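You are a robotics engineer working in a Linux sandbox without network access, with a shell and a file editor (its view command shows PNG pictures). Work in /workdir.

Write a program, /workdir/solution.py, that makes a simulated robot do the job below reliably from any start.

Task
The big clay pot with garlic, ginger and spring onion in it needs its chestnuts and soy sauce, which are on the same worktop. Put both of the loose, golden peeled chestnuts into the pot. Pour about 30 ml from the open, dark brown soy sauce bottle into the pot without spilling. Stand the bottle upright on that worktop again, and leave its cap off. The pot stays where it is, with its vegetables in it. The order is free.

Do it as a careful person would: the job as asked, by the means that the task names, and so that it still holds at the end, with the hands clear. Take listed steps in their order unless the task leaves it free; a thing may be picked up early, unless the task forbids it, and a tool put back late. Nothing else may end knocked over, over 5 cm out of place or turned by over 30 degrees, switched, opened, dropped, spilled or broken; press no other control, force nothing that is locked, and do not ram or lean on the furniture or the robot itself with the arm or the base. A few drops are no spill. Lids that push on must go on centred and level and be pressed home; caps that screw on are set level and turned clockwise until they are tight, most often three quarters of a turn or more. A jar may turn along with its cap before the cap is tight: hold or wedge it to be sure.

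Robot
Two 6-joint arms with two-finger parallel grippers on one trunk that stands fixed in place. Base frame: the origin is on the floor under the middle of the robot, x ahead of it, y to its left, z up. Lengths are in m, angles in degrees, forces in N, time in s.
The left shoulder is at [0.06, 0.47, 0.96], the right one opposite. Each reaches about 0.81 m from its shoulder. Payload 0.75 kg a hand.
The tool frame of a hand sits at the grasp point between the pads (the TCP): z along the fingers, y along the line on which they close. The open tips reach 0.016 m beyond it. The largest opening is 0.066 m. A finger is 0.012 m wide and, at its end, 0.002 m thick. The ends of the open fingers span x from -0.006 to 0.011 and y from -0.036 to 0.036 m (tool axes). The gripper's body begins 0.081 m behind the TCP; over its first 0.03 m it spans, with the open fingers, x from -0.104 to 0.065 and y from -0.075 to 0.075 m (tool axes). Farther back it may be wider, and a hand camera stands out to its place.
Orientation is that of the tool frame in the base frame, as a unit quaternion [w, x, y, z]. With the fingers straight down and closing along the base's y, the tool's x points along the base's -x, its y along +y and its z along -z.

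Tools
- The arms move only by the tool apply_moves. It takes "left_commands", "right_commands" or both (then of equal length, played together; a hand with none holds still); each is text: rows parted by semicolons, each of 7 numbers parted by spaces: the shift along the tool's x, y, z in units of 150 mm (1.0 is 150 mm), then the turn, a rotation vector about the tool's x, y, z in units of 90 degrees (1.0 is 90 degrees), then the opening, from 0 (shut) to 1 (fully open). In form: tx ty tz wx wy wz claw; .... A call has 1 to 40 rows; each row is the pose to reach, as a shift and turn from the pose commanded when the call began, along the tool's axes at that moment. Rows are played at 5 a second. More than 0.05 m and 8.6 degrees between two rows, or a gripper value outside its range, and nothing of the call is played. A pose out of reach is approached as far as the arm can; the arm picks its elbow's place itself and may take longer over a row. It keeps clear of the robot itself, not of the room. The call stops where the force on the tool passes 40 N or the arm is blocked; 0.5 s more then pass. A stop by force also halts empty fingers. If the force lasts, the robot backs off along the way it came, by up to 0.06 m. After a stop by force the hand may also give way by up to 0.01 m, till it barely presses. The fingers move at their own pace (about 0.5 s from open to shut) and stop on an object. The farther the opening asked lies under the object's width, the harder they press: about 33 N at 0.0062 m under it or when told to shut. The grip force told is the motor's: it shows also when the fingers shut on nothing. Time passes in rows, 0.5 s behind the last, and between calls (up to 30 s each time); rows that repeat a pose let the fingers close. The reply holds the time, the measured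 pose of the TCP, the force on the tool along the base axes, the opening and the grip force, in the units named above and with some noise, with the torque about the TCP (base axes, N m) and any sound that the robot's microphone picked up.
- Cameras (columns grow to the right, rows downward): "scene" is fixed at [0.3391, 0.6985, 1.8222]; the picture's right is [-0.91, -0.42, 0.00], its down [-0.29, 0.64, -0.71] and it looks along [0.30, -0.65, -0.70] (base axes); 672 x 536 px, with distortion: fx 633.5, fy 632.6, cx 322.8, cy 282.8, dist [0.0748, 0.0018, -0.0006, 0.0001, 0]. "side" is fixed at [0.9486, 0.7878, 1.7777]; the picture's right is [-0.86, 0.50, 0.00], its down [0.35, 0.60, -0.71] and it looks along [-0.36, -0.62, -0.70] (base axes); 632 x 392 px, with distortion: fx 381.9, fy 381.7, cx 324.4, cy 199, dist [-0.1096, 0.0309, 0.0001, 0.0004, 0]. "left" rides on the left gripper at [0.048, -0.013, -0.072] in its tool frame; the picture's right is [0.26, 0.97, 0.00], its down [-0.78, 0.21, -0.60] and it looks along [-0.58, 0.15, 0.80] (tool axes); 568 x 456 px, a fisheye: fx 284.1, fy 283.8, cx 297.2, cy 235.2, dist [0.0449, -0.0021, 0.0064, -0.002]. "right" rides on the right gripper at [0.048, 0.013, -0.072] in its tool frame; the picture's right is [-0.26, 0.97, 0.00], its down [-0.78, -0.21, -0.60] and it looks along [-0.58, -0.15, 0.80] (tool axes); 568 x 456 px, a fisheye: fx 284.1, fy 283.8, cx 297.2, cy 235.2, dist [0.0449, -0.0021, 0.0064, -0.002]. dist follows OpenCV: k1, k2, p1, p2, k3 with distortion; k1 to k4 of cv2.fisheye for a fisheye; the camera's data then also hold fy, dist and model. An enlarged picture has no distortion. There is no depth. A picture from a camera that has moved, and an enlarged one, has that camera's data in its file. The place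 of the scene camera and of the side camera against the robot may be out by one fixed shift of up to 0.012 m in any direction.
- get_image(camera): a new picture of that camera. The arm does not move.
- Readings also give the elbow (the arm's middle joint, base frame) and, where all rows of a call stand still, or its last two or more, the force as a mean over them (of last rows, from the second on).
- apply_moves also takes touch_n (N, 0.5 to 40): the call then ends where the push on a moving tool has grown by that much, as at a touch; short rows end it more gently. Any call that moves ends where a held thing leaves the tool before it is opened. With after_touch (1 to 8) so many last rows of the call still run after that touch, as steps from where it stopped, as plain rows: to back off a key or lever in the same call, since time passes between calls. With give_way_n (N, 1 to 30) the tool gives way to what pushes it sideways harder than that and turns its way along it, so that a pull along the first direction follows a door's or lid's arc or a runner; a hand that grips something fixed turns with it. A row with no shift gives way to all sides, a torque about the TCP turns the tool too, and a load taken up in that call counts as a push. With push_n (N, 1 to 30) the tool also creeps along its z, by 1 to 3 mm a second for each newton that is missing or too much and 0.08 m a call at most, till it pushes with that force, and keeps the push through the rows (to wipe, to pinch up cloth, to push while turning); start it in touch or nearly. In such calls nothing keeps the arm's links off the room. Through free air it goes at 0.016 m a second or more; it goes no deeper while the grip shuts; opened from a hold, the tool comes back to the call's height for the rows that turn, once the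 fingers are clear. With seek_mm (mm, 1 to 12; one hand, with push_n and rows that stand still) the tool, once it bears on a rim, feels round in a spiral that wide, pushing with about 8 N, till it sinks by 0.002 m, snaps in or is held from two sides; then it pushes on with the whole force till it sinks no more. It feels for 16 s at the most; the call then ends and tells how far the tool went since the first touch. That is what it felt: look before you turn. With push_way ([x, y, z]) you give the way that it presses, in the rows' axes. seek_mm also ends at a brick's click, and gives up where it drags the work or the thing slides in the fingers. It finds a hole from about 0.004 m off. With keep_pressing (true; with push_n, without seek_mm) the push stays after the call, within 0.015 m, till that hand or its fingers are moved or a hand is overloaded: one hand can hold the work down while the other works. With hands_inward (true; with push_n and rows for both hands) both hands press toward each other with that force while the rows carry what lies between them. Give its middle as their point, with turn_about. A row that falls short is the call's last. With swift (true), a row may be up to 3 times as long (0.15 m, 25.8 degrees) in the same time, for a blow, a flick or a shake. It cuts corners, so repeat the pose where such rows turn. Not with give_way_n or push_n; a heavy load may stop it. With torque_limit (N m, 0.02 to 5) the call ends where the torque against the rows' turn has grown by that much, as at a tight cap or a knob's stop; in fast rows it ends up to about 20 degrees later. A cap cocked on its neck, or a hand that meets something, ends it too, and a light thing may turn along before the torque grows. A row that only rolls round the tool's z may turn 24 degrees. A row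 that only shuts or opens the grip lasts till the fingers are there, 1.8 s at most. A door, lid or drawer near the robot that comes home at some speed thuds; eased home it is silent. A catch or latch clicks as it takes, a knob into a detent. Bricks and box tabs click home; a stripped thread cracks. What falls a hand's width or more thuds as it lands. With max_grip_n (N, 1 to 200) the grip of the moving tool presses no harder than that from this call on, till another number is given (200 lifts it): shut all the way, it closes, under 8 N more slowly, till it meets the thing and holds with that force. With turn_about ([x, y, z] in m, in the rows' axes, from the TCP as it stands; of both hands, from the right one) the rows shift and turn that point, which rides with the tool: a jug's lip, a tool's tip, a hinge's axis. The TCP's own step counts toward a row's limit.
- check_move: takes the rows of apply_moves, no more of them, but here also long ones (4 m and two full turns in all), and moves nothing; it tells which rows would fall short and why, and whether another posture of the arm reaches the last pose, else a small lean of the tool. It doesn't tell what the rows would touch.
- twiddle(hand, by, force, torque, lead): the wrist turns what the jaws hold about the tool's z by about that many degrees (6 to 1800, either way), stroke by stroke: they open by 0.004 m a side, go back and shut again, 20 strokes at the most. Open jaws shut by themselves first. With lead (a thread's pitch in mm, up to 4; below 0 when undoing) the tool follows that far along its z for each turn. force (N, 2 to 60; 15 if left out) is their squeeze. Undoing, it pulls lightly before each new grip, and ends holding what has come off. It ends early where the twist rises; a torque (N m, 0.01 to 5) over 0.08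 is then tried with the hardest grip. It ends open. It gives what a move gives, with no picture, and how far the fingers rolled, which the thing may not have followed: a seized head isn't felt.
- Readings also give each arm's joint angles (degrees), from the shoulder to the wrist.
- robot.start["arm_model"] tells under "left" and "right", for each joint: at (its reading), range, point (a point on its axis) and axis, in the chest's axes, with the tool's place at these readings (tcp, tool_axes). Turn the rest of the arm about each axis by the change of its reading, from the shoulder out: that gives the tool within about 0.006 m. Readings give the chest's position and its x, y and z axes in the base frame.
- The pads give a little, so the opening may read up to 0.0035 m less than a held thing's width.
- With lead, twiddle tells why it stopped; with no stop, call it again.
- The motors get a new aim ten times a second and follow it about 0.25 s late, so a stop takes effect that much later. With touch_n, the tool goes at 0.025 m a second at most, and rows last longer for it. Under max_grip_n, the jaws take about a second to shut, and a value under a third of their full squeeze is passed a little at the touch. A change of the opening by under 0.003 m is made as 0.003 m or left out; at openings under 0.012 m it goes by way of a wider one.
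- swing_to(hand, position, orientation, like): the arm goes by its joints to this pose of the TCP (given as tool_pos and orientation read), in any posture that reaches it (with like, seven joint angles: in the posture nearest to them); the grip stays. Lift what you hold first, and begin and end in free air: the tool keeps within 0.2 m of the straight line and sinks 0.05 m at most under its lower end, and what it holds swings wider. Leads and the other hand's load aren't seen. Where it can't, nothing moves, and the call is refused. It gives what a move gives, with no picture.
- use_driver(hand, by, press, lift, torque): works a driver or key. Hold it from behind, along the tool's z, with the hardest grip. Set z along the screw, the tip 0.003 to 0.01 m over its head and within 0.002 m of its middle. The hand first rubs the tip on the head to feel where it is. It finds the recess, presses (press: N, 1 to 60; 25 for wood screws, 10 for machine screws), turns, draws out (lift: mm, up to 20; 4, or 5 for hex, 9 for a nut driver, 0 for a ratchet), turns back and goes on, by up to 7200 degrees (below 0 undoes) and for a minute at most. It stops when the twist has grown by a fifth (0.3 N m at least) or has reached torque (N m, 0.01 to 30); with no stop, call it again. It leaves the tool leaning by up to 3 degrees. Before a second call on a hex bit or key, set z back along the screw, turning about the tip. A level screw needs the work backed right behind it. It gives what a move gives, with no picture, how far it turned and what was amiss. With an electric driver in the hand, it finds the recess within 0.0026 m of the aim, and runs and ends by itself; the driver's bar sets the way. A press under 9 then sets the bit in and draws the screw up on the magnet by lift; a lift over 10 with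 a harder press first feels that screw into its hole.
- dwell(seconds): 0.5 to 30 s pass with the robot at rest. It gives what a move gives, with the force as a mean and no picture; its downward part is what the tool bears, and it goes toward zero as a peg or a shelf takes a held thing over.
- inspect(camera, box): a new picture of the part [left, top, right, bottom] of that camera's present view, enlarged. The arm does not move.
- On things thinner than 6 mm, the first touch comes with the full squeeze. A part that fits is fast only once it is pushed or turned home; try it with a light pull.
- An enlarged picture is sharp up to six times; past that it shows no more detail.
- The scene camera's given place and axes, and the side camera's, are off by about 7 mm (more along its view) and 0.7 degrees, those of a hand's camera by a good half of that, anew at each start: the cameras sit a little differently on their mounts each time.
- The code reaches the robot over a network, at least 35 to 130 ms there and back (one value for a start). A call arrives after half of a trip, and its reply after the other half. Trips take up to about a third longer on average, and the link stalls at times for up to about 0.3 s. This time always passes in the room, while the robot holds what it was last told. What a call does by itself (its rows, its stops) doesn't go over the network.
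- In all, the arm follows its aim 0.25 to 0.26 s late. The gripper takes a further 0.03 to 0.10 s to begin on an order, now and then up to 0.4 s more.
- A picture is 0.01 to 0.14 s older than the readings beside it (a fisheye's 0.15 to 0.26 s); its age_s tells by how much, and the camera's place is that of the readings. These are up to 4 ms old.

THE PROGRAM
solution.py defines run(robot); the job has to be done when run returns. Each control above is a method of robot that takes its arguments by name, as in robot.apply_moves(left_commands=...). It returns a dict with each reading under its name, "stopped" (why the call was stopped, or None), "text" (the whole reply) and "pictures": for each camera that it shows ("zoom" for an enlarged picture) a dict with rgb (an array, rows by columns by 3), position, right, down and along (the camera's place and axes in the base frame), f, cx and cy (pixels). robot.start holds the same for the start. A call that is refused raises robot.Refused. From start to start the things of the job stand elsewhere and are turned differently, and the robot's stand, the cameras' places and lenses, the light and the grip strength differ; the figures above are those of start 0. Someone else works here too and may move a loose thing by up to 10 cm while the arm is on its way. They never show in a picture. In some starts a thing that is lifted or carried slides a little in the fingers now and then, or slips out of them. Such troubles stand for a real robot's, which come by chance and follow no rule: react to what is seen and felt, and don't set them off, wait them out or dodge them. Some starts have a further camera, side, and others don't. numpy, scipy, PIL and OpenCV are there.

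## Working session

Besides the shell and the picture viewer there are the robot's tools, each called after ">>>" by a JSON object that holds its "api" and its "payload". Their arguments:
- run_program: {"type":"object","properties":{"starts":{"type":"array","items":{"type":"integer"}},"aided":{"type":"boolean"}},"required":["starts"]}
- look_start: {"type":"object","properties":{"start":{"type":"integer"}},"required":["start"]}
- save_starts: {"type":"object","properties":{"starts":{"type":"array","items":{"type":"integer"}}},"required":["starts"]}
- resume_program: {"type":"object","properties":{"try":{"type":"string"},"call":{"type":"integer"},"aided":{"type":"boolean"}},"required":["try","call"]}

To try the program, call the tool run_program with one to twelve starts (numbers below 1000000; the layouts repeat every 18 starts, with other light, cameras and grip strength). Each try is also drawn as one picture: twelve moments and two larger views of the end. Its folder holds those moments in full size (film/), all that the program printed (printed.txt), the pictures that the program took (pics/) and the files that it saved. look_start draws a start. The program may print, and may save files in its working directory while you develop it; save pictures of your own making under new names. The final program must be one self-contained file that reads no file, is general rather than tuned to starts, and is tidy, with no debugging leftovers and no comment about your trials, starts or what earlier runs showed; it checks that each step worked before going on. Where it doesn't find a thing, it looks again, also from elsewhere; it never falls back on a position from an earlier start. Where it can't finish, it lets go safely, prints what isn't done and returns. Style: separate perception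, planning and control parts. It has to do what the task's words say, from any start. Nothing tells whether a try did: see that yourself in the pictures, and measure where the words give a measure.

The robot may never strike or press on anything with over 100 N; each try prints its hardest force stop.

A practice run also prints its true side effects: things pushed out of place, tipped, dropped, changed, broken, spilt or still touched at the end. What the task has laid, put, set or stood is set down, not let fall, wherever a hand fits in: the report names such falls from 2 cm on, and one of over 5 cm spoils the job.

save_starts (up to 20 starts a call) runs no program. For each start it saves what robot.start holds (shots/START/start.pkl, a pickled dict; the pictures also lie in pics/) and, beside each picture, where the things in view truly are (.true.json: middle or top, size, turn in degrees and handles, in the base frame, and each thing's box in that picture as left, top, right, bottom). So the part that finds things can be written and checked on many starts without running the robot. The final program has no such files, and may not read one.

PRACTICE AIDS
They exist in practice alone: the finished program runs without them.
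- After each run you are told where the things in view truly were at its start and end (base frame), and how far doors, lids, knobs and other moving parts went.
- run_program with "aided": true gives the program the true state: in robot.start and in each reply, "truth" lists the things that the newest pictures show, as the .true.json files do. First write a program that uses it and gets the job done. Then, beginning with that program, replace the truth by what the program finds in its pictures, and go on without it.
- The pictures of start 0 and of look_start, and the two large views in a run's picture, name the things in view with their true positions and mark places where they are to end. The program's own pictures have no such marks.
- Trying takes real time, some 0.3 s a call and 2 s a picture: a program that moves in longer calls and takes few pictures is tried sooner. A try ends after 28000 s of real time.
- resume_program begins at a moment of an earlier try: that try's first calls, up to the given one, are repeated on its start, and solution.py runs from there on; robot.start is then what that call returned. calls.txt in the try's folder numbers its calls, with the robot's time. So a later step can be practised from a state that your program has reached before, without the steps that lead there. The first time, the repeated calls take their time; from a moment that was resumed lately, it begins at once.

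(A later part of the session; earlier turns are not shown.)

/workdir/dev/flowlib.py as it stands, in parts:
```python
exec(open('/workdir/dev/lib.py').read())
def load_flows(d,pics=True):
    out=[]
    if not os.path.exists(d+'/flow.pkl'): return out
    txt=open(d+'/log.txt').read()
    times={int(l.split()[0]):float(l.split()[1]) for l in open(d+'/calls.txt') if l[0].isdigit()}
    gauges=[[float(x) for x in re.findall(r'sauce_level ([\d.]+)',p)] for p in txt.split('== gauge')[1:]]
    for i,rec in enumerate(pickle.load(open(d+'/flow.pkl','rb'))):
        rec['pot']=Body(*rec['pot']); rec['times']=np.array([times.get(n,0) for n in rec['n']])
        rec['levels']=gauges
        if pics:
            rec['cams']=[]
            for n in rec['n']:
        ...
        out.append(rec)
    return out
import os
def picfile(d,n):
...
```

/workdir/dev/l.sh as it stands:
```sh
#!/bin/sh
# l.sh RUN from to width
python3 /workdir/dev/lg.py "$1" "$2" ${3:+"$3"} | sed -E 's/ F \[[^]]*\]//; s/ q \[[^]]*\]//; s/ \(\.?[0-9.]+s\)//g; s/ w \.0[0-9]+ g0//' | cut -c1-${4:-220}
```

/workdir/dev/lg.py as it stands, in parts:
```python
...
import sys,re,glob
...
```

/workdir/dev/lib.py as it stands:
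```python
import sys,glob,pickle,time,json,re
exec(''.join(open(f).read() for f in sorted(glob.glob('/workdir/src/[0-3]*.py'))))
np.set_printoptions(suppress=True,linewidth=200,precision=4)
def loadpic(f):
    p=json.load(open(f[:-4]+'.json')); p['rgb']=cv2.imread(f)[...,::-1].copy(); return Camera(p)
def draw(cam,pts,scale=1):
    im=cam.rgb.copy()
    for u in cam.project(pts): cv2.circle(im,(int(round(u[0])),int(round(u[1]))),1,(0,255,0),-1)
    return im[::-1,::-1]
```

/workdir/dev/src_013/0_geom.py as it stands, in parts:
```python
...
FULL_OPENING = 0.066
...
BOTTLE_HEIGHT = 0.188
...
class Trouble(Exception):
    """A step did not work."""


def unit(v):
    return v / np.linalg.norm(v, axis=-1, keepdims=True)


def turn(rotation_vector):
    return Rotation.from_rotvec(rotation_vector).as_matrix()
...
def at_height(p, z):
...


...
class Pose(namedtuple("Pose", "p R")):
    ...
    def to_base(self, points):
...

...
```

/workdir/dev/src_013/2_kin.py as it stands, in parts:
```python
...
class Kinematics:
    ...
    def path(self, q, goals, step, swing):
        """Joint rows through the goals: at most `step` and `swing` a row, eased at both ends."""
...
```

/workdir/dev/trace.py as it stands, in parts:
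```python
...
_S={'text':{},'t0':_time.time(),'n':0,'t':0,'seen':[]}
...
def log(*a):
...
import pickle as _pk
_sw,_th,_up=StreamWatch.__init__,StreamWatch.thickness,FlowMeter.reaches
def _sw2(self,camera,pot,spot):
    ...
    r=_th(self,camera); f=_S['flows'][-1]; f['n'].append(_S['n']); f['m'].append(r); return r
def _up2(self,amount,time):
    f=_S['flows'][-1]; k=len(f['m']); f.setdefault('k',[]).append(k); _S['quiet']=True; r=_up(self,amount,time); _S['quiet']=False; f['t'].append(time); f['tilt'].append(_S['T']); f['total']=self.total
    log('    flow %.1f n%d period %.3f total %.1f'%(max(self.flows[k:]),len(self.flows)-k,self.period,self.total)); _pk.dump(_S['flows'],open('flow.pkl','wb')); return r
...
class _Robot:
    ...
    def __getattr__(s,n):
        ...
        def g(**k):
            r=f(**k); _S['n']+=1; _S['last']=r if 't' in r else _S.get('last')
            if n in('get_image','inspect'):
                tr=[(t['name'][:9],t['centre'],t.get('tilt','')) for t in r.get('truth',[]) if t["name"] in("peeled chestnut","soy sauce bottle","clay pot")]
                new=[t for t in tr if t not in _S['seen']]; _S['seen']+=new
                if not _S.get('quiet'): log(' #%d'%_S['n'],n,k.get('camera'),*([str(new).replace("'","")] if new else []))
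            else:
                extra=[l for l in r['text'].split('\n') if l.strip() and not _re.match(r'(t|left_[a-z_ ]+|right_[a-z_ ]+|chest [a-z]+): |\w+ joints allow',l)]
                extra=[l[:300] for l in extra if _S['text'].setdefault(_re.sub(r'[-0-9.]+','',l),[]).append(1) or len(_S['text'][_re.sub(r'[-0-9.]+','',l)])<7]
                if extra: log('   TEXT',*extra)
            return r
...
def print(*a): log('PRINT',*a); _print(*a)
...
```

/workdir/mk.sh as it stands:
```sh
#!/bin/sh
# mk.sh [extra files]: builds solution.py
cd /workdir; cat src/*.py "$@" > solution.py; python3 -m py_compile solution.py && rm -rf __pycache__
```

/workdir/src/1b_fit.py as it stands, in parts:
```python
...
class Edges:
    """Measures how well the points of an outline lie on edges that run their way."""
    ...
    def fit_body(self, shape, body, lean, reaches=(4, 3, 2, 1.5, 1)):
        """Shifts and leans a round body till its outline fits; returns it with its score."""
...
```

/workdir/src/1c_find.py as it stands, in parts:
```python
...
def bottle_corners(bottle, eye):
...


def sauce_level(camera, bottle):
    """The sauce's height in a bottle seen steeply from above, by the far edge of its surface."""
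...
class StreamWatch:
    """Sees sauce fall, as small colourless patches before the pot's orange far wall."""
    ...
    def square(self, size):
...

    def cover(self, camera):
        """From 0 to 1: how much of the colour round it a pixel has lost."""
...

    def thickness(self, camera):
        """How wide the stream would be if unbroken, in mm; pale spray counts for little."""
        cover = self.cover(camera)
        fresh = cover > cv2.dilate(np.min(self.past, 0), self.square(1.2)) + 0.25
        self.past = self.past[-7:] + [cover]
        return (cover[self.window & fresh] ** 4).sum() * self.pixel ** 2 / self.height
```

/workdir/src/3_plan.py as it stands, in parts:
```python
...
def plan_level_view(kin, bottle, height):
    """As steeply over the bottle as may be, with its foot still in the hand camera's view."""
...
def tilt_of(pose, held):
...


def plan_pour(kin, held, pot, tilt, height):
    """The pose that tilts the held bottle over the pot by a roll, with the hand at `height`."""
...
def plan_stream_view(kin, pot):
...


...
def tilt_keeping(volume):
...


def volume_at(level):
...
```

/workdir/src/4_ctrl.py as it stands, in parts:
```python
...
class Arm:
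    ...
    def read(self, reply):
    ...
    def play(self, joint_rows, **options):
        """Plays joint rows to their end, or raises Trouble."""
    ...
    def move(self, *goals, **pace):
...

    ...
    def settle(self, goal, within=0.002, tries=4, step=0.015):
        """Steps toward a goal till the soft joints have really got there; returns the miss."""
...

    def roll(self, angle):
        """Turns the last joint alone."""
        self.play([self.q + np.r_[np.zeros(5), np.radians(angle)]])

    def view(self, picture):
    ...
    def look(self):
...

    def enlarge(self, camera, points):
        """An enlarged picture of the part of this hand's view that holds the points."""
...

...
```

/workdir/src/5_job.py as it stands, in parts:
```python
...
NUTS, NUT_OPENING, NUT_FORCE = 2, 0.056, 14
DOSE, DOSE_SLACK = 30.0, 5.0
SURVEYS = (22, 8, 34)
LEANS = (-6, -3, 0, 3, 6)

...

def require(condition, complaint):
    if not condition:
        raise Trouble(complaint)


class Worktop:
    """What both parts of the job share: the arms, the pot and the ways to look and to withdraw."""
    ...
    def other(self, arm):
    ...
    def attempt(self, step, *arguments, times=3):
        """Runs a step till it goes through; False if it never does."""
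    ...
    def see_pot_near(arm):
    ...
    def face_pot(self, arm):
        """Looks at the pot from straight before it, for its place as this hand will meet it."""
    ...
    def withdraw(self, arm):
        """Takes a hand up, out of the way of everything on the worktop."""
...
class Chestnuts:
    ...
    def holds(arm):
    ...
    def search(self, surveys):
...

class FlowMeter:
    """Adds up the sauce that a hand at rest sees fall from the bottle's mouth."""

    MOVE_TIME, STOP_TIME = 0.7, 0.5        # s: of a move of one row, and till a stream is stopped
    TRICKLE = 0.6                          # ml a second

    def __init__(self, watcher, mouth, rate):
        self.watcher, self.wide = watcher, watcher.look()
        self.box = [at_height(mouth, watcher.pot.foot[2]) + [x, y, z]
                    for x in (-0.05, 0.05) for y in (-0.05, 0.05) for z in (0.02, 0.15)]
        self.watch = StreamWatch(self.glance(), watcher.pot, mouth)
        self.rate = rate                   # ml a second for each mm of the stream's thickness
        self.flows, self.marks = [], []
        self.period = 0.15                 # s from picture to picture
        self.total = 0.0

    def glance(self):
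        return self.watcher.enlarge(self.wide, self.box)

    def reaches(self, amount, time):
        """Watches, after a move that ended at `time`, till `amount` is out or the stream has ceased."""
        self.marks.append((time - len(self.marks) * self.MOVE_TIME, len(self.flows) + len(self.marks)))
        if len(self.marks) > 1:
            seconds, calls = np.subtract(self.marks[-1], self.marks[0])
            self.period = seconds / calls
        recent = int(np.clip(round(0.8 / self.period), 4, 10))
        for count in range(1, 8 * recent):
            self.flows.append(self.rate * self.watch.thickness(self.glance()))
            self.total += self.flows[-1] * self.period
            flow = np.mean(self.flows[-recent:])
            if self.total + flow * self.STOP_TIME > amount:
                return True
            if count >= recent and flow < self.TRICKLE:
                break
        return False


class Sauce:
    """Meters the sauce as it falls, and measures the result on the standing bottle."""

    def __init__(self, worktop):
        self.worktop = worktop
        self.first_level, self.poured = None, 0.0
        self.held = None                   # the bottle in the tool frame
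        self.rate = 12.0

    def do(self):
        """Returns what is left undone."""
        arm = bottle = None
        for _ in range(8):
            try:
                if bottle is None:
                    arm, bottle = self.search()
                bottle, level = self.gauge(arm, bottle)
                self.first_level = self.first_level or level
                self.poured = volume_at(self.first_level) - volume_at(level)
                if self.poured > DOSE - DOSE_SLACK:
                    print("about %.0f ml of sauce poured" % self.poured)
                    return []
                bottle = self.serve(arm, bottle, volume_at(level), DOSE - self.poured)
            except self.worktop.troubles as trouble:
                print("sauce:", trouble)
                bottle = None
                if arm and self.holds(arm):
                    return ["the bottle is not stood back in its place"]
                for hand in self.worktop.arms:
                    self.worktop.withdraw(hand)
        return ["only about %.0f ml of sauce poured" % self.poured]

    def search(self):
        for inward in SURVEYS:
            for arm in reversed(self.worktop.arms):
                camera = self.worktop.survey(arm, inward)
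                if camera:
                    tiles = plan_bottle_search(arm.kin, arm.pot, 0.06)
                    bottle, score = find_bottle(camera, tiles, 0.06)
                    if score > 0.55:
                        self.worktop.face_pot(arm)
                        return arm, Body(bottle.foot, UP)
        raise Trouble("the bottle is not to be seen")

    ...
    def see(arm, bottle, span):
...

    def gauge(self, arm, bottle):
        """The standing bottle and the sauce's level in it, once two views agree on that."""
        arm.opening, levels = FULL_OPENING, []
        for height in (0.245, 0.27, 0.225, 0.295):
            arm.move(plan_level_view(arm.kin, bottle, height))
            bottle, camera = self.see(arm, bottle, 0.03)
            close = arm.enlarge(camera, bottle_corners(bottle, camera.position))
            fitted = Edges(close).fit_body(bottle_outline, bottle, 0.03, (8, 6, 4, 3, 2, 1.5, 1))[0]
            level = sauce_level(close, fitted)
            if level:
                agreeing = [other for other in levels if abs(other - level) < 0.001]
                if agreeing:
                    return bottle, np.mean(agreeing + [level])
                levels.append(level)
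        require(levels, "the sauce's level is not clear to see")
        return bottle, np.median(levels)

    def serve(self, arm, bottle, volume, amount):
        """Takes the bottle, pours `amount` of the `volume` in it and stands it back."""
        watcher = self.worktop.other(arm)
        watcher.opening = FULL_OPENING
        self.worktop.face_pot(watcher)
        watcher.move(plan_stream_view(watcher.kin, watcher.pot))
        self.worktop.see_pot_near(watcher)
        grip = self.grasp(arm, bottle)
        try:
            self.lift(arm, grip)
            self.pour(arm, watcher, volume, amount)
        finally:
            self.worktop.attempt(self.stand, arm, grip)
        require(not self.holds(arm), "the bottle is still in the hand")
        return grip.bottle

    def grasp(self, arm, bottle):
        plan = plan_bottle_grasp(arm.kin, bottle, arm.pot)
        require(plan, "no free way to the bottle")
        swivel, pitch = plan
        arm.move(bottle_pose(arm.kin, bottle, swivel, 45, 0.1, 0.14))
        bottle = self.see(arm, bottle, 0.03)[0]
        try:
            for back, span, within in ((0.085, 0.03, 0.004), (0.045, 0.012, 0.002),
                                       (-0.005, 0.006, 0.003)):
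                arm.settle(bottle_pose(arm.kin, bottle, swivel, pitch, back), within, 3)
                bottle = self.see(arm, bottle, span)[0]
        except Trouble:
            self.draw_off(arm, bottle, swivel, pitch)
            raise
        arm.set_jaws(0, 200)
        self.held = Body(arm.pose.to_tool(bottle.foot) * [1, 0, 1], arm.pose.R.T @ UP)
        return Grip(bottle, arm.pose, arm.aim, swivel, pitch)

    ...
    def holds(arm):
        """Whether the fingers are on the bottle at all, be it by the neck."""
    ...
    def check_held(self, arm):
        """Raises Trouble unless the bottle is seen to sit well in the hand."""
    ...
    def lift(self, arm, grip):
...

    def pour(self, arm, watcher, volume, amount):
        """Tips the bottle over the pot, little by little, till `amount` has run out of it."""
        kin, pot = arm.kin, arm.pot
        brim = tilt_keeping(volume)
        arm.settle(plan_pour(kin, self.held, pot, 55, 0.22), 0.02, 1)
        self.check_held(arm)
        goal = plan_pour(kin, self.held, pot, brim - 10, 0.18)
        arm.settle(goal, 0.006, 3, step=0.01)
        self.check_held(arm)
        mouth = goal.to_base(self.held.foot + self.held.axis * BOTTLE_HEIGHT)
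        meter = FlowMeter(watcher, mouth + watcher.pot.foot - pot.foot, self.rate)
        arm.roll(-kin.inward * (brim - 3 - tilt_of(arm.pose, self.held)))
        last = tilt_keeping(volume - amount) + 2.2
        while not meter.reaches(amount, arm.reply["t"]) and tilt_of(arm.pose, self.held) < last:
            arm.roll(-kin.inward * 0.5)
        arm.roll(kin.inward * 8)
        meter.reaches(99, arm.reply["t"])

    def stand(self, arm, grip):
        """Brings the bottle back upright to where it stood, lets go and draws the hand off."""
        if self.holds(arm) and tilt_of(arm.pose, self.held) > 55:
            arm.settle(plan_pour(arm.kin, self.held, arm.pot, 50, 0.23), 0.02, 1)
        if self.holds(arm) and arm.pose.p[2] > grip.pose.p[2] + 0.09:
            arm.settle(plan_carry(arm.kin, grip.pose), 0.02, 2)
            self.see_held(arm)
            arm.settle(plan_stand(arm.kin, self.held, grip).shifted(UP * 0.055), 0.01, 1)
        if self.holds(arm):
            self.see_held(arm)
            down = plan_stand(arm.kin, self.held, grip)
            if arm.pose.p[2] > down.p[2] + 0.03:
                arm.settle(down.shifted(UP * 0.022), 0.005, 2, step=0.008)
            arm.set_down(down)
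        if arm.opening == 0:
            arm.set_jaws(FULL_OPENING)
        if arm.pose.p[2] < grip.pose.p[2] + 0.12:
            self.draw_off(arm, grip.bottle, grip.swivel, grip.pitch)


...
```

View /workdir/dev/v.png

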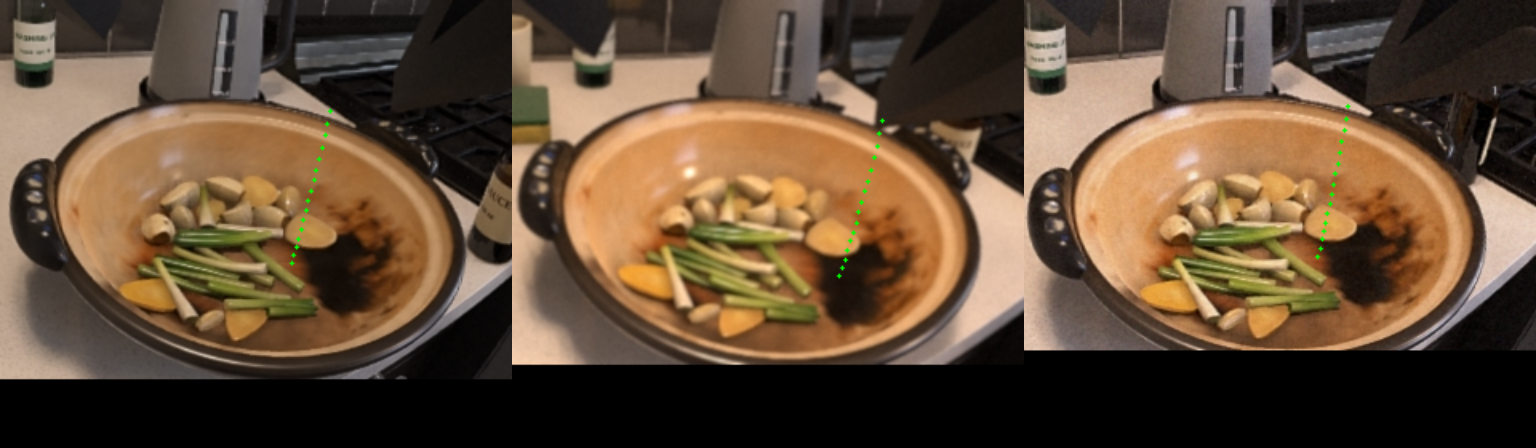

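```bash
cd /workdir && python3 - <<'E'
s=open('src/1c_find.py').read()
s=s.replace('''        """How wide the stream would be if unbroken, in mm; pale spray counts for little."""''','''        """How wide the falling drops would be as one unbroken stream, in mm."""''')
s=s.replace("self.square(1.2)) + 0.25","self.square(1.2)) + 0.15")
s=s.replace("return (cover[self.window & fresh] ** 4).sum() * self.pixel ** 2 / self.height","return (self.window & fresh).sum() * self.pixel ** 2 / self.height")
open('src/1c_find.py','w').write(s)

s=open('src/4_ctrl.py').read()
s=s.replace('''    def roll(self, angle):
        """Turns the last joint alone."""
        self.play([self.q + np.r_[np.zeros(5), np.radians(angle)]])
''','''    def roll(self, angle, rows=1):
        """Turns the last joint alone."""
        self.play([self.q + np.r_[np.zeros(5), np.radians(angle) * row / rows]
                   for row in range(1, rows + 1)])
''')
s=s.rstrip('\n')+'''


class FlowMeter:
    """Tells roughly how much sauce a hand at rest sees fall from the bottle's mouth."""

    RATE = 1.6                             # ml a second for each mm of the stream's thickness
    DROP, TRICKLE = 0.12, 0.4              # thicknesses: of one drop, and of a stream that is ending
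    MOVE_TIME, STOP_TIME = 0.7, 0.5        # s: of a move of one row, and till a stream is stopped

    def __init__(self, watcher, mouth):
        self.watcher, self.wide = watcher, watcher.look()
        self.box = [at_height(mouth, watcher.pot.foot[2]) + [x, y, z]
                    for x in (-0.05, 0.05) for y in (-0.05, 0.05) for z in (0.02, 0.15)]
        self.watch = StreamWatch(self.glance(), watcher.pot, mouth)
        require(self.watch.height > 20, "the way of the stream is not clear to see")
        self.calls, self.marks = 0, []

    def glance(self):
        return self.watcher.enlarge(self.wide, self.box)

    def period(self, time):
        """The time from picture to picture, by the robot's time after each move."""
        self.marks.append((time - len(self.marks) * self.MOVE_TIME, self.calls + len(self.marks)))
        seconds, calls = np.subtract(self.marks[-1], self.marks[0])
        return max(seconds / calls, 0.05) if calls else 0.12

    def burst(self, time, most):
        """What falls after a move that ended at `time`, till it ceases or `most` is as good as out."""
        period, seen = self.period(time), []
        second = int(np.clip(round(1 / period), 5, 12))
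        while len(seen) < 6 * second:
            seen.append(self.watch.thickness(self.glance()))
            latest = np.sum(seen[-second:]) / second
            amount = self.RATE * (np.sum(seen) * period + latest * self.STOP_TIME)
            if amount > most or len(seen) >= second and latest < self.TRICKLE:
                break
        self.calls += len(seen)
        return amount if max(seen) > self.DROP else 0.0


'''
open('src/4_ctrl.py','w').write(s)

s=open('src/5_job.py').read()
a=s.index('class FlowMeter:'); b=s.index('class Sauce:'); s=s[:a]+s[b:]
s=s.replace('''def require(condition, complaint):
    if not condition:
        raise Trouble(complaint)


''','')
a=s.index('class Sauce:'); b=s.index('    def search(self):\n        for inward in SURVEYS:')
s=s[:a]+'''class Sauce:
    """Pours by the tilt past the first drops, and measures the result on the standing bottle."""

    def __init__(self, worktop):
        self.worktop = worktop
        self.filled, self.poured = None, 0.0
        self.held = None                   # the bottle in the tool frame

    def do(self):
        """Returns what is left undone."""
        arm = bottle = None
        for _ in range(10):
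            try:
                if bottle is None:
                    arm, bottle = self.search()
                bottle, volume = self.gauge(arm, bottle)
                if volume:
                    self.filled = self.filled or volume + self.poured
                    self.poured = self.filled - volume
                if self.poured > DOSE - DOSE_SLACK:
                    print("about %.0f ml of sauce poured" % self.poured)
                    return []
                bottle = self.serve(arm, bottle)
            except self.worktop.troubles as trouble:
                print("sauce:", trouble)
                bottle = None
                if arm and self.holds(arm):
                    return ["the bottle is not stood back in its place"]
                for hand in self.worktop.arms:
                    self.worktop.withdraw(hand)
        return ["the sauce, of which about %.0f ml is poured" % self.poured]

'''+s[b:]
a=s.index('    def gauge('); b=s.index('    def grasp(self, arm, bottle):')
s=s[:a]+'''    def gauge(self, arm, bottle):
        """The standing bottle and the volume in it; None for that unless two views agree on it."""
        arm.opening, levels = FULL_OPENING, []
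        for height in (0.27, 0.245, 0.295, 0.225):
            arm.move(plan_level_view(arm.kin, bottle, height))
            bottle, camera = self.see(arm, bottle, 0.03)
            close = arm.enlarge(camera, bottle_corners(bottle, camera.position))
            fitted = Edges(close).fit_body(bottle_outline, bottle, 0.03, (8, 6, 4, 3, 2, 1.5, 1))[0]
            level = sauce_level(close, fitted)
            if level:
                agreeing = [other for other in levels if abs(other - level) < 0.0013]
                if agreeing:
                    return bottle, volume_at(np.mean(agreeing + [level]))
                levels.append(level)
        return bottle, None

    def serve(self, arm, bottle):
        """Takes the bottle, pours what is missing and stands it back."""
        watcher = self.worktop.other(arm)
        watcher.opening = FULL_OPENING
        self.worktop.face_pot(watcher)
        watcher.move(plan_stream_view(watcher.kin, watcher.pot))
        self.worktop.see_pot_near(watcher)
        grip = self.grasp(arm, bottle)
        try:
            self.lift(arm, grip)
            self.pour(arm, watcher)
        finally:
            self.worktop.attempt(self.stand, arm, grip)
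        require(not self.holds(arm), "the bottle is still in the hand")
        return grip.bottle

'''+s[b:]
a=s.index('    def pour('); b=s.index('    def stand(self, arm, grip):')
s=s[:a]+'''    def pour(self, arm, watcher):
        """Brings the bottle over the pot, tilted to just short of running, and doses from there."""
        brim = tilt_keeping((self.filled or FULLEST) - self.poured)
        arm.settle(plan_pour(arm.kin, self.held, arm.pot, 55, 0.22), 0.02, 1)
        self.check_held(arm)
        goal = plan_pour(arm.kin, self.held, arm.pot, brim - 10, 0.18)
        arm.settle(goal, 0.006, 3, step=0.01)
        self.check_held(arm)
        mouth = goal.to_base(self.held.foot + self.held.axis * BOTTLE_HEIGHT)
        meter = FlowMeter(watcher, mouth + watcher.pot.foot - arm.pot.foot)
        try:
            self.dose(arm, meter, self.tip(arm, brim - 2.5 - tilt_of(arm.pose, self.held), rows=8))
        finally:
            self.tip(arm, -8)

    def tip(self, arm, angle, rows=1):
        arm.roll(-arm.kin.inward * angle, rows)
        return tilt_of(arm.pose, self.held)

    def dose(self, arm, meter, tilt):
        """Tips on till the first drops fall; each degree past that frees the same amount."""
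        while not (first := meter.burst(arm.reply["t"], DOSE - self.poured)):
            require(tilt < 91, "no sauce comes")
            tilt = self.tip(arm, 0.5)
        self.poured += first
        for _ in range(12):
            missing = DOSE - self.poured
            if missing < 2.5:
                break
            freed = ML_PER_DEGREE * max(self.tip(arm, min(missing / ML_PER_DEGREE, 0.5)) - tilt, 0)
            tilt += freed / ML_PER_DEGREE
            self.poured += min(freed, missing)
            meter.burst(arm.reply["t"], missing if freed > missing + 2 else np.inf)

'''+s[b:]
s=s.replace("DOSE, DOSE_SLACK = 30.0, 5.0\n","DOSE, DOSE_SLACK = 30.0, 5.0\nFULLEST, ML_PER_DEGREE = 220.0, 13.6\n")
open('src/5_job.py','w').write(s)

s=open('src/0_geom.py').read()
s=s.replace('''    """A step did not work."""

''','''    """A step did not work."""


def require(condition, complaint):
    if not condition:
        raise Trouble(complaint)

''')
open('src/0_geom.py','w').write(s)

s=open('dev/trace.py').read()
s=s.replace("FlowMeter.reaches","FlowMeter.burst")
a=s.index("def _up2"); b=s.index("StreamWatch.__init__,StreamWatch.thickness,FlowMeter.burst=")
s=s[:a]+"""def _up2(self,time,most):
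    f=_S['flows'][-1]; k=len(f['m']); f.setdefault('k',[]).append(k); _S['quiet']=True; r=_up(self,time,most); _S['quiet']=False; f['t'].append(time); f['tilt'].append(_S['T']); f['total']=_S['sauce'].poured
    log('    burst %.1f max %.2f n%d poured %.1f'%(r,max(f['m'][k:]),len(f['m'])-k,_S['sauce'].poured),'veg z',_S.pop('vz','')); _pk.dump(_S['flows'],open('flow.pkl','wb')); return r
"""+s[b:]
s=s.replace("                new=[t for t in tr","                for t in r.get('truth',[]):\n                    if t['name'][:3] in('gar','gin','spr'): _S['vz']=max(_S.get('vz',0),t['centre'][2])\n                new=[t for t in tr")
open('dev/trace.py','w').write(s)
E
./mk.sh dev/trace.py; python3 --version
```

```text
Python 3.13.15
```

```bash
cd /workdir && python3 - <<'E'
s=open('src/5_job.py').read()
a=s.index('        try:\n            self.dose('); b=s.index('    def stand(self, arm, grip):')
s=s[:a]+'''        try:
            tilt = self.tip(arm, brim - 2.5 - tilt_of(arm.pose, self.held), rows=8)
            while not (first := meter.burst(arm.reply["t"], DOSE - self.poured)):
                require(tilt < brim + (5 if self.filled else 10), "no sauce comes")
                tilt = self.tip(arm, 0.5)
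            self.poured += first
            self.dose(arm, meter, tilt)
        finally:
            self.tip(arm, -8)

    def tip(self, arm, angle, rows=1):
        arm.roll(-arm.kin.inward * angle, rows)
        return tilt_of(arm.pose, self.held)

    def dose(self, arm, meter, tilt):
        """Past the first drops each degree frees the same amount; the meter guards against more."""
        for _ in range(12):
            missing = DOSE - self.poured
            if missing < 2.5:
                break
            before, tilt = tilt, max(tilt, self.tip(arm, min(missing / ML_PER_DEGREE, 0.5)))
            freed = ML_PER_DEGREE * (tilt - before)
            most = missing if freed > missing + 2 else 1.5 * (missing + 3)
            seen = meter.burst(arm.reply["t"], most)
            self.poured += min(max(freed, seen / 1.5 - 3), missing)

'''+s[b:]
open('src/5_job.py','w').write(s)
E
./mk.sh dev/trace.py; cat > dev/s.py <<'E'
# s.py RUN... : one summary per try
exec(open('/workdir/dev/flowlib.py').read())
for d in sorted(sum([glob.glob('/workdir/runs/'+a+'*') for a in sys.argv[1:]],[])):
    if not os.path.exists(d+'/log.txt'): continue
    txt=open(d+'/log.txt').read(); print(d[14:],' '.join(m[1] for m in re.finditer(r'== (pick|hand_over|lay_down|let_go|gauge|grasp|pour|park)',txt)))
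    for p in txt.split('== gauge')[1:]:
        lv=re.findall(r'sauce_level (\S+)',p); out='   gauge '+'/'.join('%.1f'%volume_at(float(x)) if x!='None' else x for x in lv)
        good=[float(x) for x in lv if x!='None']; e=tilt_keeping(volume_at(good[-1])) if good else 0
        b=re.findall(r'T([\d.]+) *\n(?:   TEXT.*\n)?\s+burst ([\d.]+) max ([\d.]+) n(\d+) poured ([\d.]+) veg z ?([\d.]*)',p); k=next((i for i,x in enumerate(b) if float(x[1])>0),len(b))
        if b: out+=' | '+' '.join('%.1f:%s(%s)'%(float(x[0])-e,x[1],x[4]) for x in b[max(k-1,0):])+' drymax %.2f'%max([float(x[2]) for x in b[:k]]+[0])+' vegz %s'%max(x[5] for x in b)
        print(out)
    for l in re.findall(r'(?:PRINT|TEXT) .*',txt): print('   ',l[:170])
E
```

```text
(no output)
```

>>> {"api": "run_program", "payload": {"starts": [126,127,128,133], "aided": true}}

```text
start 126: the program ran to its end; ended at 378 s after 782 calls; force stops 0; side effects: spring onion on the floor; spring onion was pushed out of place; picture: runs/019_start126/film.png
truly, at the start (base frame, m): peeled chestnut middle [0.57, 0.232, 0.921], turned 56.0 degrees; clay pot middle [0.62, -0.08, 0.965], turned 180.0 degrees; peeled chestnut middle [0.637, 0.15, 0.921], turned 43.0 degrees; soy sauce bottle middle [0.661, -0.32, 1.004], turned -67.0 degrees; sink unit worktop top [0.808, -0.067, 0.91], turned -90.0 degrees; spring onion piece middle [0.557, -0.083, 0.926], turned -113.0 degrees; spring onion piece middle [0.568, -0.072, 0.927], turned -107.0 degrees; ginger slice middle [0.57, -0.049, 0.924], turned 180.0 degrees; spring onion piece middle [0.585, -0.063, 0.928], turned 61.0 degrees; garlic clove middle [0.576, -0.025, 0.926], turned 111.0 degrees
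truly, at the end (base frame, m): peeled chestnut middle [0.658, -0.088, 0.939], turned -142.0 degrees; clay pot middle [0.62, -0.08, 0.965], turned 180.0 degrees; peeled chestnut middle [0.628, -0.071, 0.931], turned 159.0 degrees; soy sauce bottle middle [0.665, -0.317, 1.004], turned -67.0 degrees; sink unit worktop top [0.808, -0.067, 0.91], turned -90.0 degrees; spring onion piece middle [0.561, -0.082, 0.926], turned -72.0 degrees; spring onion piece middle [0.551, -0.033, 0.928], turned -124.0 degrees; ginger slice middle [0.57, -0.041, 0.929], turned 29.0 degrees; spring onion piece middle [0.579, -0.078, 0.928], turned 123.0 degrees; spring onion piece middle [0.597, -0.051, 0.927], turned 20.0 degrees; spring onion piece middle [0.599, -0.108, 0.925], turned 26.0 degrees; spring onion piece middle [0.587, -0.007, 0.93], turned 73.0 degrees; ginger slice middle [0.613, -0.116, 0.928], turned -105.0 degrees; spring onion piece middle [0.609, -0.07, 0.924], turned 60.0 degrees
truly, parts that move: front left burner knob turns from 0 (shut) to 270 (open) degrees: 0 at the start, 0 to 0 on the way, 0 at the end; kettle switch turns from 0 (shut) to 14 (open) degrees: 0 at the start, 0 to 0 on the way, 0 at the end; kettle lid turns from 0 (shut) to 82 (open) degrees: -0 at the start, -0 to -0 on the way, -0 at the end
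about 31 ml of sauce poured
Done.

start 127: the program ran to its end; ended at 218 s after 301 calls; force stops 0; side effects: none; picture: runs/019_start127/film.png
truly, at the start (base frame, m): peeled chestnut middle [0.634, 0.285, 0.921], turned 86.0 degrees; clay pot middle [0.629, 0.032, 0.965], turned 170.0 degrees; peeled chestnut middle [0.571, 0.323, 0.921], turned -150.0 degrees; soy sauce bottle middle [0.533, -0.24, 1.004], turned 81.0 degrees; sink unit worktop top [0.808, 0.033, 0.91], turned -90.0 degrees; rear left burner knob middle [0.413, -0.521, 0.866], turned to 0.0 degrees (shut 0.0, open 270.0); front left burner knob middle [0.413, -0.404, 0.866], turned to 0.0 degrees (shut 0.0, open 270.0); oven dial middle [0.413, -0.658, 0.866], turned to 0.0 degrees (shut 0.0, open 270.0); medium burner cap middle [0.598, -0.428, 0.918], turned -180.0 degrees
truly, at the end (base frame, m): peeled chestnut middle [0.616, -0.003, 0.932], turned 145.0 degrees; clay pot middle [0.629, 0.032, 0.965], turned 170.0 degrees; peeled chestnut middle [0.655, 0.052, 0.937], turned 168.0 degrees; soy sauce bottle middle [0.535, -0.237, 1.004], turned 81.0 degrees; sink unit worktop top [0.808, 0.033, 0.91], turned -90.0 degrees; rear left burner knob middle [0.413, -0.521, 0.866], turned to 0.0 degrees (shut 0.0, open 270.0); front left burner knob middle [0.413, -0.404, 0.866], turned to 0.0 degrees (shut 0.0, open 270.0); oven dial middle [0.413, -0.658, 0.866], turned to 0.0 degrees (shut 0.0, open 270.0); medium burner cap middle [0.598, -0.428, 0.918], turned -180.0 degrees
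truly, parts that move: rear left burner knob turns from 0 (shut) to 270 (open) degrees: 0 at the start, 0 to 0 on the way, 0 at the end; front left burner knob turns from 0 (shut) to 270 (open) degrees: 0 at the start, 0 to 0 on the way, 0 at the end; oven dial turns from 0 (shut) to 270 (open) degrees: 0 at the start, 0 to 0 on the way, 0 at the end
about 35 ml of sauce poured
Done.

start 128: the program ran to its end; ended at 355 s after 610 calls; force stops 0; side effects: none; picture: runs/019_start128/film.png
truly, at the start (base frame, m): peeled chestnut middle [0.613, 0.232, 0.921], turned 166.0 degrees; clay pot middle [0.636, -0.081, 0.965], turned -6.0 degrees; peeled chestnut middle [0.611, 0.18, 0.921], turned 98.0 degrees; soy sauce bottle middle [0.617, -0.33, 1.004], turned -175.0 degrees; sink unit worktop top [0.808, -0.067, 0.91], turned -90.0 degrees; garlic clove middle [0.548, -0.093, 0.934], turned -74.0 degrees; garlic clove middle [0.556, -0.051, 0.936], turned -149.0 degrees; garlic clove middle [0.572, -0.102, 0.929], turned 0.0 degrees; garlic clove middle [0.575, -0.129, 0.931], turned 165.0 degrees; spring onion piece middle [0.567, -0.078, 0.93], turned 153.0 degrees; ginger slice middle [0.571, -0.071, 0.924], turned -7.0 degrees; ginger slice middle [0.571, -0.02, 0.933], turned -22.0 degrees; garlic clove middle [0.588, -0.054, 0.93], turned -77.0 degrees
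truly, at the end (base frame, m): peeled chestnut middle [0.66, -0.1, 0.932], turned 67.0 degrees; clay pot middle [0.636, -0.081, 0.965], turned -6.0 degrees; peeled chestnut middle [0.638, -0.053, 0.931], turned 166.0 degrees; soy sauce bottle middle [0.627, -0.331, 1.004], turned -177.0 degrees; sink unit worktop top [0.808, -0.067, 0.91], turned -90.0 degrees; garlic clove middle [0.56, -0.098, 0.93], turned -77.0 degrees; garlic clove middle [0.562, -0.053, 0.933], turned -163.0 degrees; garlic clove middle [0.579, -0.13, 0.931], turned -90.0 degrees; spring onion piece middle [0.572, -0.078, 0.929], turned 153.0 degrees; garlic clove middle [0.586, -0.103, 0.929], turned 12.0 degrees; ginger slice middle [0.581, -0.076, 0.923], turned -14.0 degrees; ginger slice middle [0.576, -0.021, 0.931], turned -30.0 degrees; garlic clove middle [0.595, -0.057, 0.93], turned -78.0 degrees
truly, parts that move: front left burner knob turns from 0 (shut) to 270 (open) degrees: 0 at the start, 0 to 0 on the way, 0 at the end; kettle switch turns from 0 (shut) to 14 (open) degrees: 0 at the start, 0 to 0 on the way, 0 at the end
about 27 ml of sauce poured
Done.

start 133: the program ran to its end; ended at 403 s after 700 calls; force stops 0; side effects: ginger slice on the floor; ginger slice broken; ginger slice was pushed out of place; picture: runs/019_start133/film.png
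truly, at the start (base frame, m): peeled chestnut middle [0.6, 0.302, 0.921], turned 155.0 degrees; clay pot middle [0.62, 0.02, 0.965], turned 180.0 degrees; peeled chestnut middle [0.52, 0.289, 0.921], turned 154.0 degrees; soy sauce bottle middle [0.537, -0.219, 1.004], turned -74.0 degrees; sink unit worktop top [0.808, 0.033, 0.91], turned -90.0 degrees; rear left burner knob middle [0.413, -0.521, 0.866], turned to 0.0 degrees (shut 0.0, open 270.0); front left burner knob middle [0.413, -0.404, 0.866], turned to 0.0 degrees (shut 0.0, open 270.0); oven dial middle [0.413, -0.658, 0.866], turned to 0.0 degrees (shut 0.0, open 270.0); medium burner cap middle [0.598, -0.428, 0.918], turned -180.0 degrees; spring onion piece middle [0.557, 0.017, 0.926], turned -113.0 degrees; ginger slice middle [0.57, 0.051, 0.924], turned 180.0 degrees; garlic clove middle [0.576, 0.076, 0.926], turned 111.0 degrees; spring onion piece middle [0.568, 0.028, 0.927], turned -107.0 degrees
truly, at the end (base frame, m): peeled chestnut middle [0.611, 0.001, 0.932], turned 143.0 degrees; clay pot middle [0.62, 0.02, 0.965], turned 180.0 degrees; peeled chestnut middle [0.649, 0.055, 0.932], turned 136.0 degrees; soy sauce bottle middle [0.547, -0.213, 1.004], turned -73.0 degrees; sink unit worktop top [0.808, 0.033, 0.91], turned -90.0 degrees; rear left burner knob middle [0.413, -0.521, 0.866], turned to 0.0 degrees (shut 0.0, open 270.0); front left burner knob middle [0.413, -0.404, 0.866], turned to 0.0 degrees (shut 0.0, open 270.0); oven dial middle [0.413, -0.658, 0.866], turned to 0.0 degrees (shut 0.0, open 270.0); medium burner cap middle [0.598, -0.428, 0.918], turned -180.0 degrees; spring onion piece middle [0.558, 0.046, 0.928], turned -86.0 degrees; ginger slice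 middle [0.567, 0.066, 0.924], turned -36.0 degrees; spring onion piece middle [0.572, 0.033, 0.933], turned -4.0 degrees; garlic clove middle [0.579, 0.065, 0.929], turned 178.0 degrees; rear right burner knob middle [0.413, -0.795, 0.866], turned to 0.0 degrees (shut 0.0, open 270.0)
truly, parts that move: rear left burner knob turns from 0 (shut) to 270 (open) degrees: 0 at the start, 0 to 0 on the way, 0 at the end; front left burner knob turns from 0 (shut) to 270 (open) degrees: 0 at the start, 0 to 0 on the way, 0 at the end; oven dial turns from 0 (shut) to 270 (open) degrees: 0 at the start, 0 to 0 on the way, 0 at the end; rear right burner knob turns from 0 (shut) to 270 (open) degrees: 0 at the start, 0 to 0 on the way, 0 at the end
about 32 ml of sauce poured
Done.
```

```bash
cd /workdir && python3 dev/s.py 019; for s in 126 133; do grep -nE "TEXT|^== (pour|stand|gauge|serve|park)" runs/019_start$s/log.txt | cut -c1-60 | tr '\n' ';'; echo; done
```

```text
019_start126 pick hand_over lay_down pick hand_over lay_down gauge grasp pour gauge grasp pour gauge park
   gauge 139.9/139.5 | 0.1:0.0(0.0) 0.5:0.2(0.0) 0.8:4.4(0.2) 1.2:0.6(4.4) 2.0:5.8(9.3) 2.5:8.5(20.5) 2.5:0.0(26.6) 2.7:7.5(27.2) drymax 0.00 vegz 1.004
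   gauge 115.5/115.5 | 0.7:0.0(24.2) 1.5:0.8(24.2) 2.0:5.1(25.1) drymax 0.00 vegz 0.942
   gauge 108.7/108.3
    TEXT heard: thud
    PRINT about 31 ml of sauce poured
    PRINT Done.
019_start127 pick lay_down pick lay_down gauge grasp pour gauge park
   gauge 174.9/174.9 | 0.7:0.0(0.0) 1.4:8.8(0.0) 2.1:11.9(8.8) 2.1:0.0(18.7) 3.0:9.9(18.7) drymax 0.00 vegz 0.967
   gauge 139.1/139.9
    PRINT about 35 ml of sauce poured
    PRINT Done.
019_start128 pick hand_over lay_down pick hand_over lay_down gauge grasp pour gauge grasp pour gauge park
   gauge 166.5/166.5 | 0.5:0.0(0.0) 1.1:1.0(0.0) 1.5:9.4(8.4) 1.8:2.2(14.3) 2.6:9.9(18.6) drymax 0.16 vegz 0.936
   gauge 142.9/142.9 | 0.7:0.0(23.6) 1.2:0.6(23.6) 1.9:2.7(24.2) drymax 0.00 vegz 0.944
   gauge 139.1/139.1
    PRINT about 27 ml of sauce poured
    PRINT Done.
019_start133 pick lay_down pick lay_down gauge grasp pour gauge grasp pour gauge grasp pour gauge park
   gauge 155.1/155.1 | 1.3:0.0(0.0) 1.6:0.5(0.0) 2.2:3.5(0.5) 2.5:2.2(9.5) 3.0:7.6(13.6) 3.3:1.2(19.7) 4.2:6.0(24.2) drymax 0.00 vegz 0.936
   gauge 130.2/131.1 | -0.8:0.0(24.4) -0.5:0.3(24.4) 0.1:0.0(24.7) drymax 0.00 vegz 1.103
   gauge 130.7/130.7 | 2.1:0.0(24.4) 2.8:5.8(24.4) drymax 0.00 vegz 0.937
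   gauge 123.5/126.9/123.5
    TEXT heard: thud, thud
    PRINT about 32 ml of sauce poured
    PRINT Done.
209:== gauge right Body([ 0.6704 -0.3273  0.9099] ax [0. 0.];222:== serve right Body([ 0.6612 -0.3194  0.9074] ax [0. 0.];260:== pour right left wall 290;302:== stand right (Body([ 0.6608 -0.3119  0.9126] ax [0. 0.;303:   TEXT heard: thud;321:== gauge right Body([ 0.6608 -0.3119  0.9126] ax [0. 0.];334:== serve right Body([ 0.6661 -0.3187  0.9043] ax [0. 0.];373:== pour right left wall 2116;409:== stand right (Body([ 0.6622 -0.3111  0.9125] ax [0. 0.;427:== gauge right Body([ 0.6622 -0.3111  0.9125] ax [0. 0.];441:== park wall 3224;
135:== gauge right Body([ 0.5547 -0.2098  0.9046] ax [0. 0.];148:== serve right Body([ 0.5465 -0.2092  0.9073] ax [0. 0.];187:== pour right left wall 196;229:== stand right (Body([ 0.539  -0.2066  0.9105] ax [0. 0.;238:   TEXT heard: thud, thud;248:== gauge right Body([ 0.539  -0.2066  0.9105] ax [0. 0.];261:== serve right Body([ 0.5501 -0.2073  0.9056] ax [0. 0.];299:== pour right left wall 1690;323:== stand right (Body([ 0.5423 -0.2038  0.9111] ax [0. 0.;341:== gauge right Body([ 0.5423 -0.2038  0.9111] ax [0. 0.];354:== serve right Body([ 0.5584 -0.2058  0.9019] ax [0. 0.];391:== pour right left wall 2345;427:== stand right (Body([ 0.547  -0.2013  0.9102] ax [0. 0.;445:== gauge right Body([ 0.547  -0.2013  0.9102] ax [0. 0.];465:== park wall 3286;
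```

```bash
cd /workdir && python3 - <<'E'
import glob,re
for d in sorted(glob.glob('runs/0*')):
    try: txt=open(d+'/log.txt').read()
    except: continue
    if '== pour' not in txt: continue
    t=0; ev=[]; wet=False
    for l in txt.split('\n'):
        m=re.match(r' #\d+ t([\d.]+)',l)
        if m: t=float(m[1])
        if l.startswith('== stand'): ev.append('stand@%.0f'%t)
        if 'heard' in l: ev.append(l.split('heard:')[1].strip()+'>%.0f'%t)
    print(d[5:],'nuts' if 'lay_down' in txt else '',' '.join(ev),'end %.0f'%t)
E
dev/l.sh 019_start126 '== pour' '== gauge' 250 | sed -n 14,30p
```

```text
012_start4 nuts  end 298
013_start0 nuts stand@290 end 336
014_start110 nuts stand@228 stand@312 stand@331 stand@342 end 380
014_start111 nuts stand@167 thud>167 end 298
014_start122 nuts stand@212 thud>302 stand@310 stand@399 stand@480 stand@554 stand@627 stand@698 stand@770 end 801
014_start124 nuts stand@176 thud>180 end 217
016_start109  stand@81 end 120
016_start111  stand@85 end 126
017_start114  stand@102 end 146
017_start117  stand@112 thud>114 end 156
017_start120  stand@108 end 152
017_start123  stand@101 end 143
018_start111  stand@96 end 137
018_start114  stand@38 stand@148 end 187
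018_start117  stand@103 end 142
018_start123  stand@96 end 138
019_start126 nuts stand@238 thud>238 stand@336 end 378
019_start127 nuts stand@178 end 218
019_start128 nuts stand@222 stand@316 end 355
019_start133 nuts stand@173 thud, thud>186 stand@259 stand@359 end 403
#246 t212.1 r n1 ([.6386 -.2159 1.0859] y5 p18) err [0 0 -8] [-1.2 -.1 .6] w .0491 g25 T84.80 | burst .2 max .96 n12 poured .0 veg z .937
#259 t213.8 r n1 ([.6387 -.216 1.0859] y5 p18) err [0 -0 -8] [-1.2 -.1 .8] w .0491 g25 T85.11 | burst 4.4 max 1.93 n54 poured .2 veg z .937
#314 t218.5 r n1 ([.6391 -.2158 1.0867] y5 p18) err [1 0 -8] [-.9 -0 1] w .0491 g24 T85.47 | burst .6 max .68 n12 poured 4.4 veg z .937
#327 t220.2 r n1 ([.6388 -.2157 1.0853] y5 p18) err [1 0 -9] [-1.3 -.2 .4] w .0491 g25 T86.30 | burst 5.8 max 4.71 n44 poured 9.3 veg z .937
#372 t224.1 r n1 ([.6397 -.2155 1.0867] y4 p18) err [1 0 -8] [-.8 -0 .6] w .0491 g24 T86.75 | burst 8.5 max 2.89 n72 poured 20.5 veg z .937
#445 t230.2 r n1 ([.6394 -.2158 1.0855] y4 p18) err [1 0 -9] [-.9 0 .9] w .0491 g25 T86.79 | burst .0 max .10 n12 poured 26.6 veg z .937
#458 t231.9 r n1 ([.6394 -.2155 1.0855] y5 p18) err [1 0 -9] [-.8 -.2 .7] w .0491 g25 T87.03 | burst 7.5 max 3.05 n72 poured 27.2 veg z 1.004
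#531 t237.9 r n1 ([.6394 -.2156 1.0841] y4 p18) err [1 0 -10] [-1.4 .2 -0] w .0491 g25 T80.27
== stand right (([.6608 -.3119 .9126]), ([.6656 -.31 .9935] y15 p15), ([.6679 -.3113 .9943] y15 p14), 0, 15) wall 1900 | TEXT heard: thud
#532 t240.7 r n11 ([.6436 -.215 1.1106] y5 p20) err [6 4 -38] [-2.5 2.1 -.7] w .0491 g25 T50.59
#533 t244.4 r n16 ([.6679 -.312 1.1553] y15 p30) err [8 2 -36] [-.1 3.7 .6] w .0491 g25 T15.42 | #534 pic right [(N, [.659, -.088, .939], 169), (N, [.629, -.07, .931], 162), (B, [.666, -.315, 1.167], 16)] | refind_held (([.0806 .0003 .0147] [-.967 -.
#535 t248.6 r n10 ([.6645 -.3118 1.0523] y15 p15) err [6 0 -33] [-.1 3.7 .8] w .0491 g25 T.20 | #536 pic right [(B, [.66, -.321, 1.062], 0)] | refind_held (([.0806 -.0004 .0149] [-.966 -.003 -.258]), .6941)
#537 t252.7 r n7 ([.6619 -.3113 1.0474] y15 p12) err [1 -1 -2] [-0 .7 1] w .0491 g25 T3.04
#538 t254.4 r n6 ([.6653 -.3092 1.0115] y15 p15) err [-1 -1 -6] [0 .9 .7] w .0491 g25 T.40
#539 t255.2 r n1 ([.667 -.3083 1.0079] y15 p15) err [0 0 -3] [0 .5 .6] w .0491 g25 T.37
#540 t256.0 r n1 ([.6657 -.3088 1.0015] y15 p15) err [-1 0 -2] [0 .6 .6] w .0491 g24 T.14
#541 t256.7 r n1 ([.6658 -.3087 .9944] y15 p15) err [-1 1 -2] [.1 .6 .5] w .0491 g25 T.18
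```

```bash
cd /workdir && cat > dev/t20.py <<'E'
exec(open('/workdir/dev/flowlib.py').read())
d=glob.glob('runs/'+sys.argv[1]+'*')[0]; r=load_flows(d)[int(sys.argv[3])]; vis=[]
for i in eval(sys.argv[2]):
    v=r['cams'][i].rgb.copy(); v=(255*(v/255.)**.7).astype(np.uint8)
    v=cv2.resize(v[::-1,::-1][:460,:500],(250,230),interpolation=cv2.INTER_AREA); cv2.putText(v,'%.1f'%(r['times'][i]),(5,20),0,.6,(255,255,255),2); vis.append(v)
cv2.imwrite('dev/v.png',np.vstack([np.hstack(vis[i:i+6]) for i in range(0,len(vis)-5,6)])[...,::-1])
E
python3 dev/t20.py 019_start126 'range(-48,0,2)' 0
```

```text
(no output)
```

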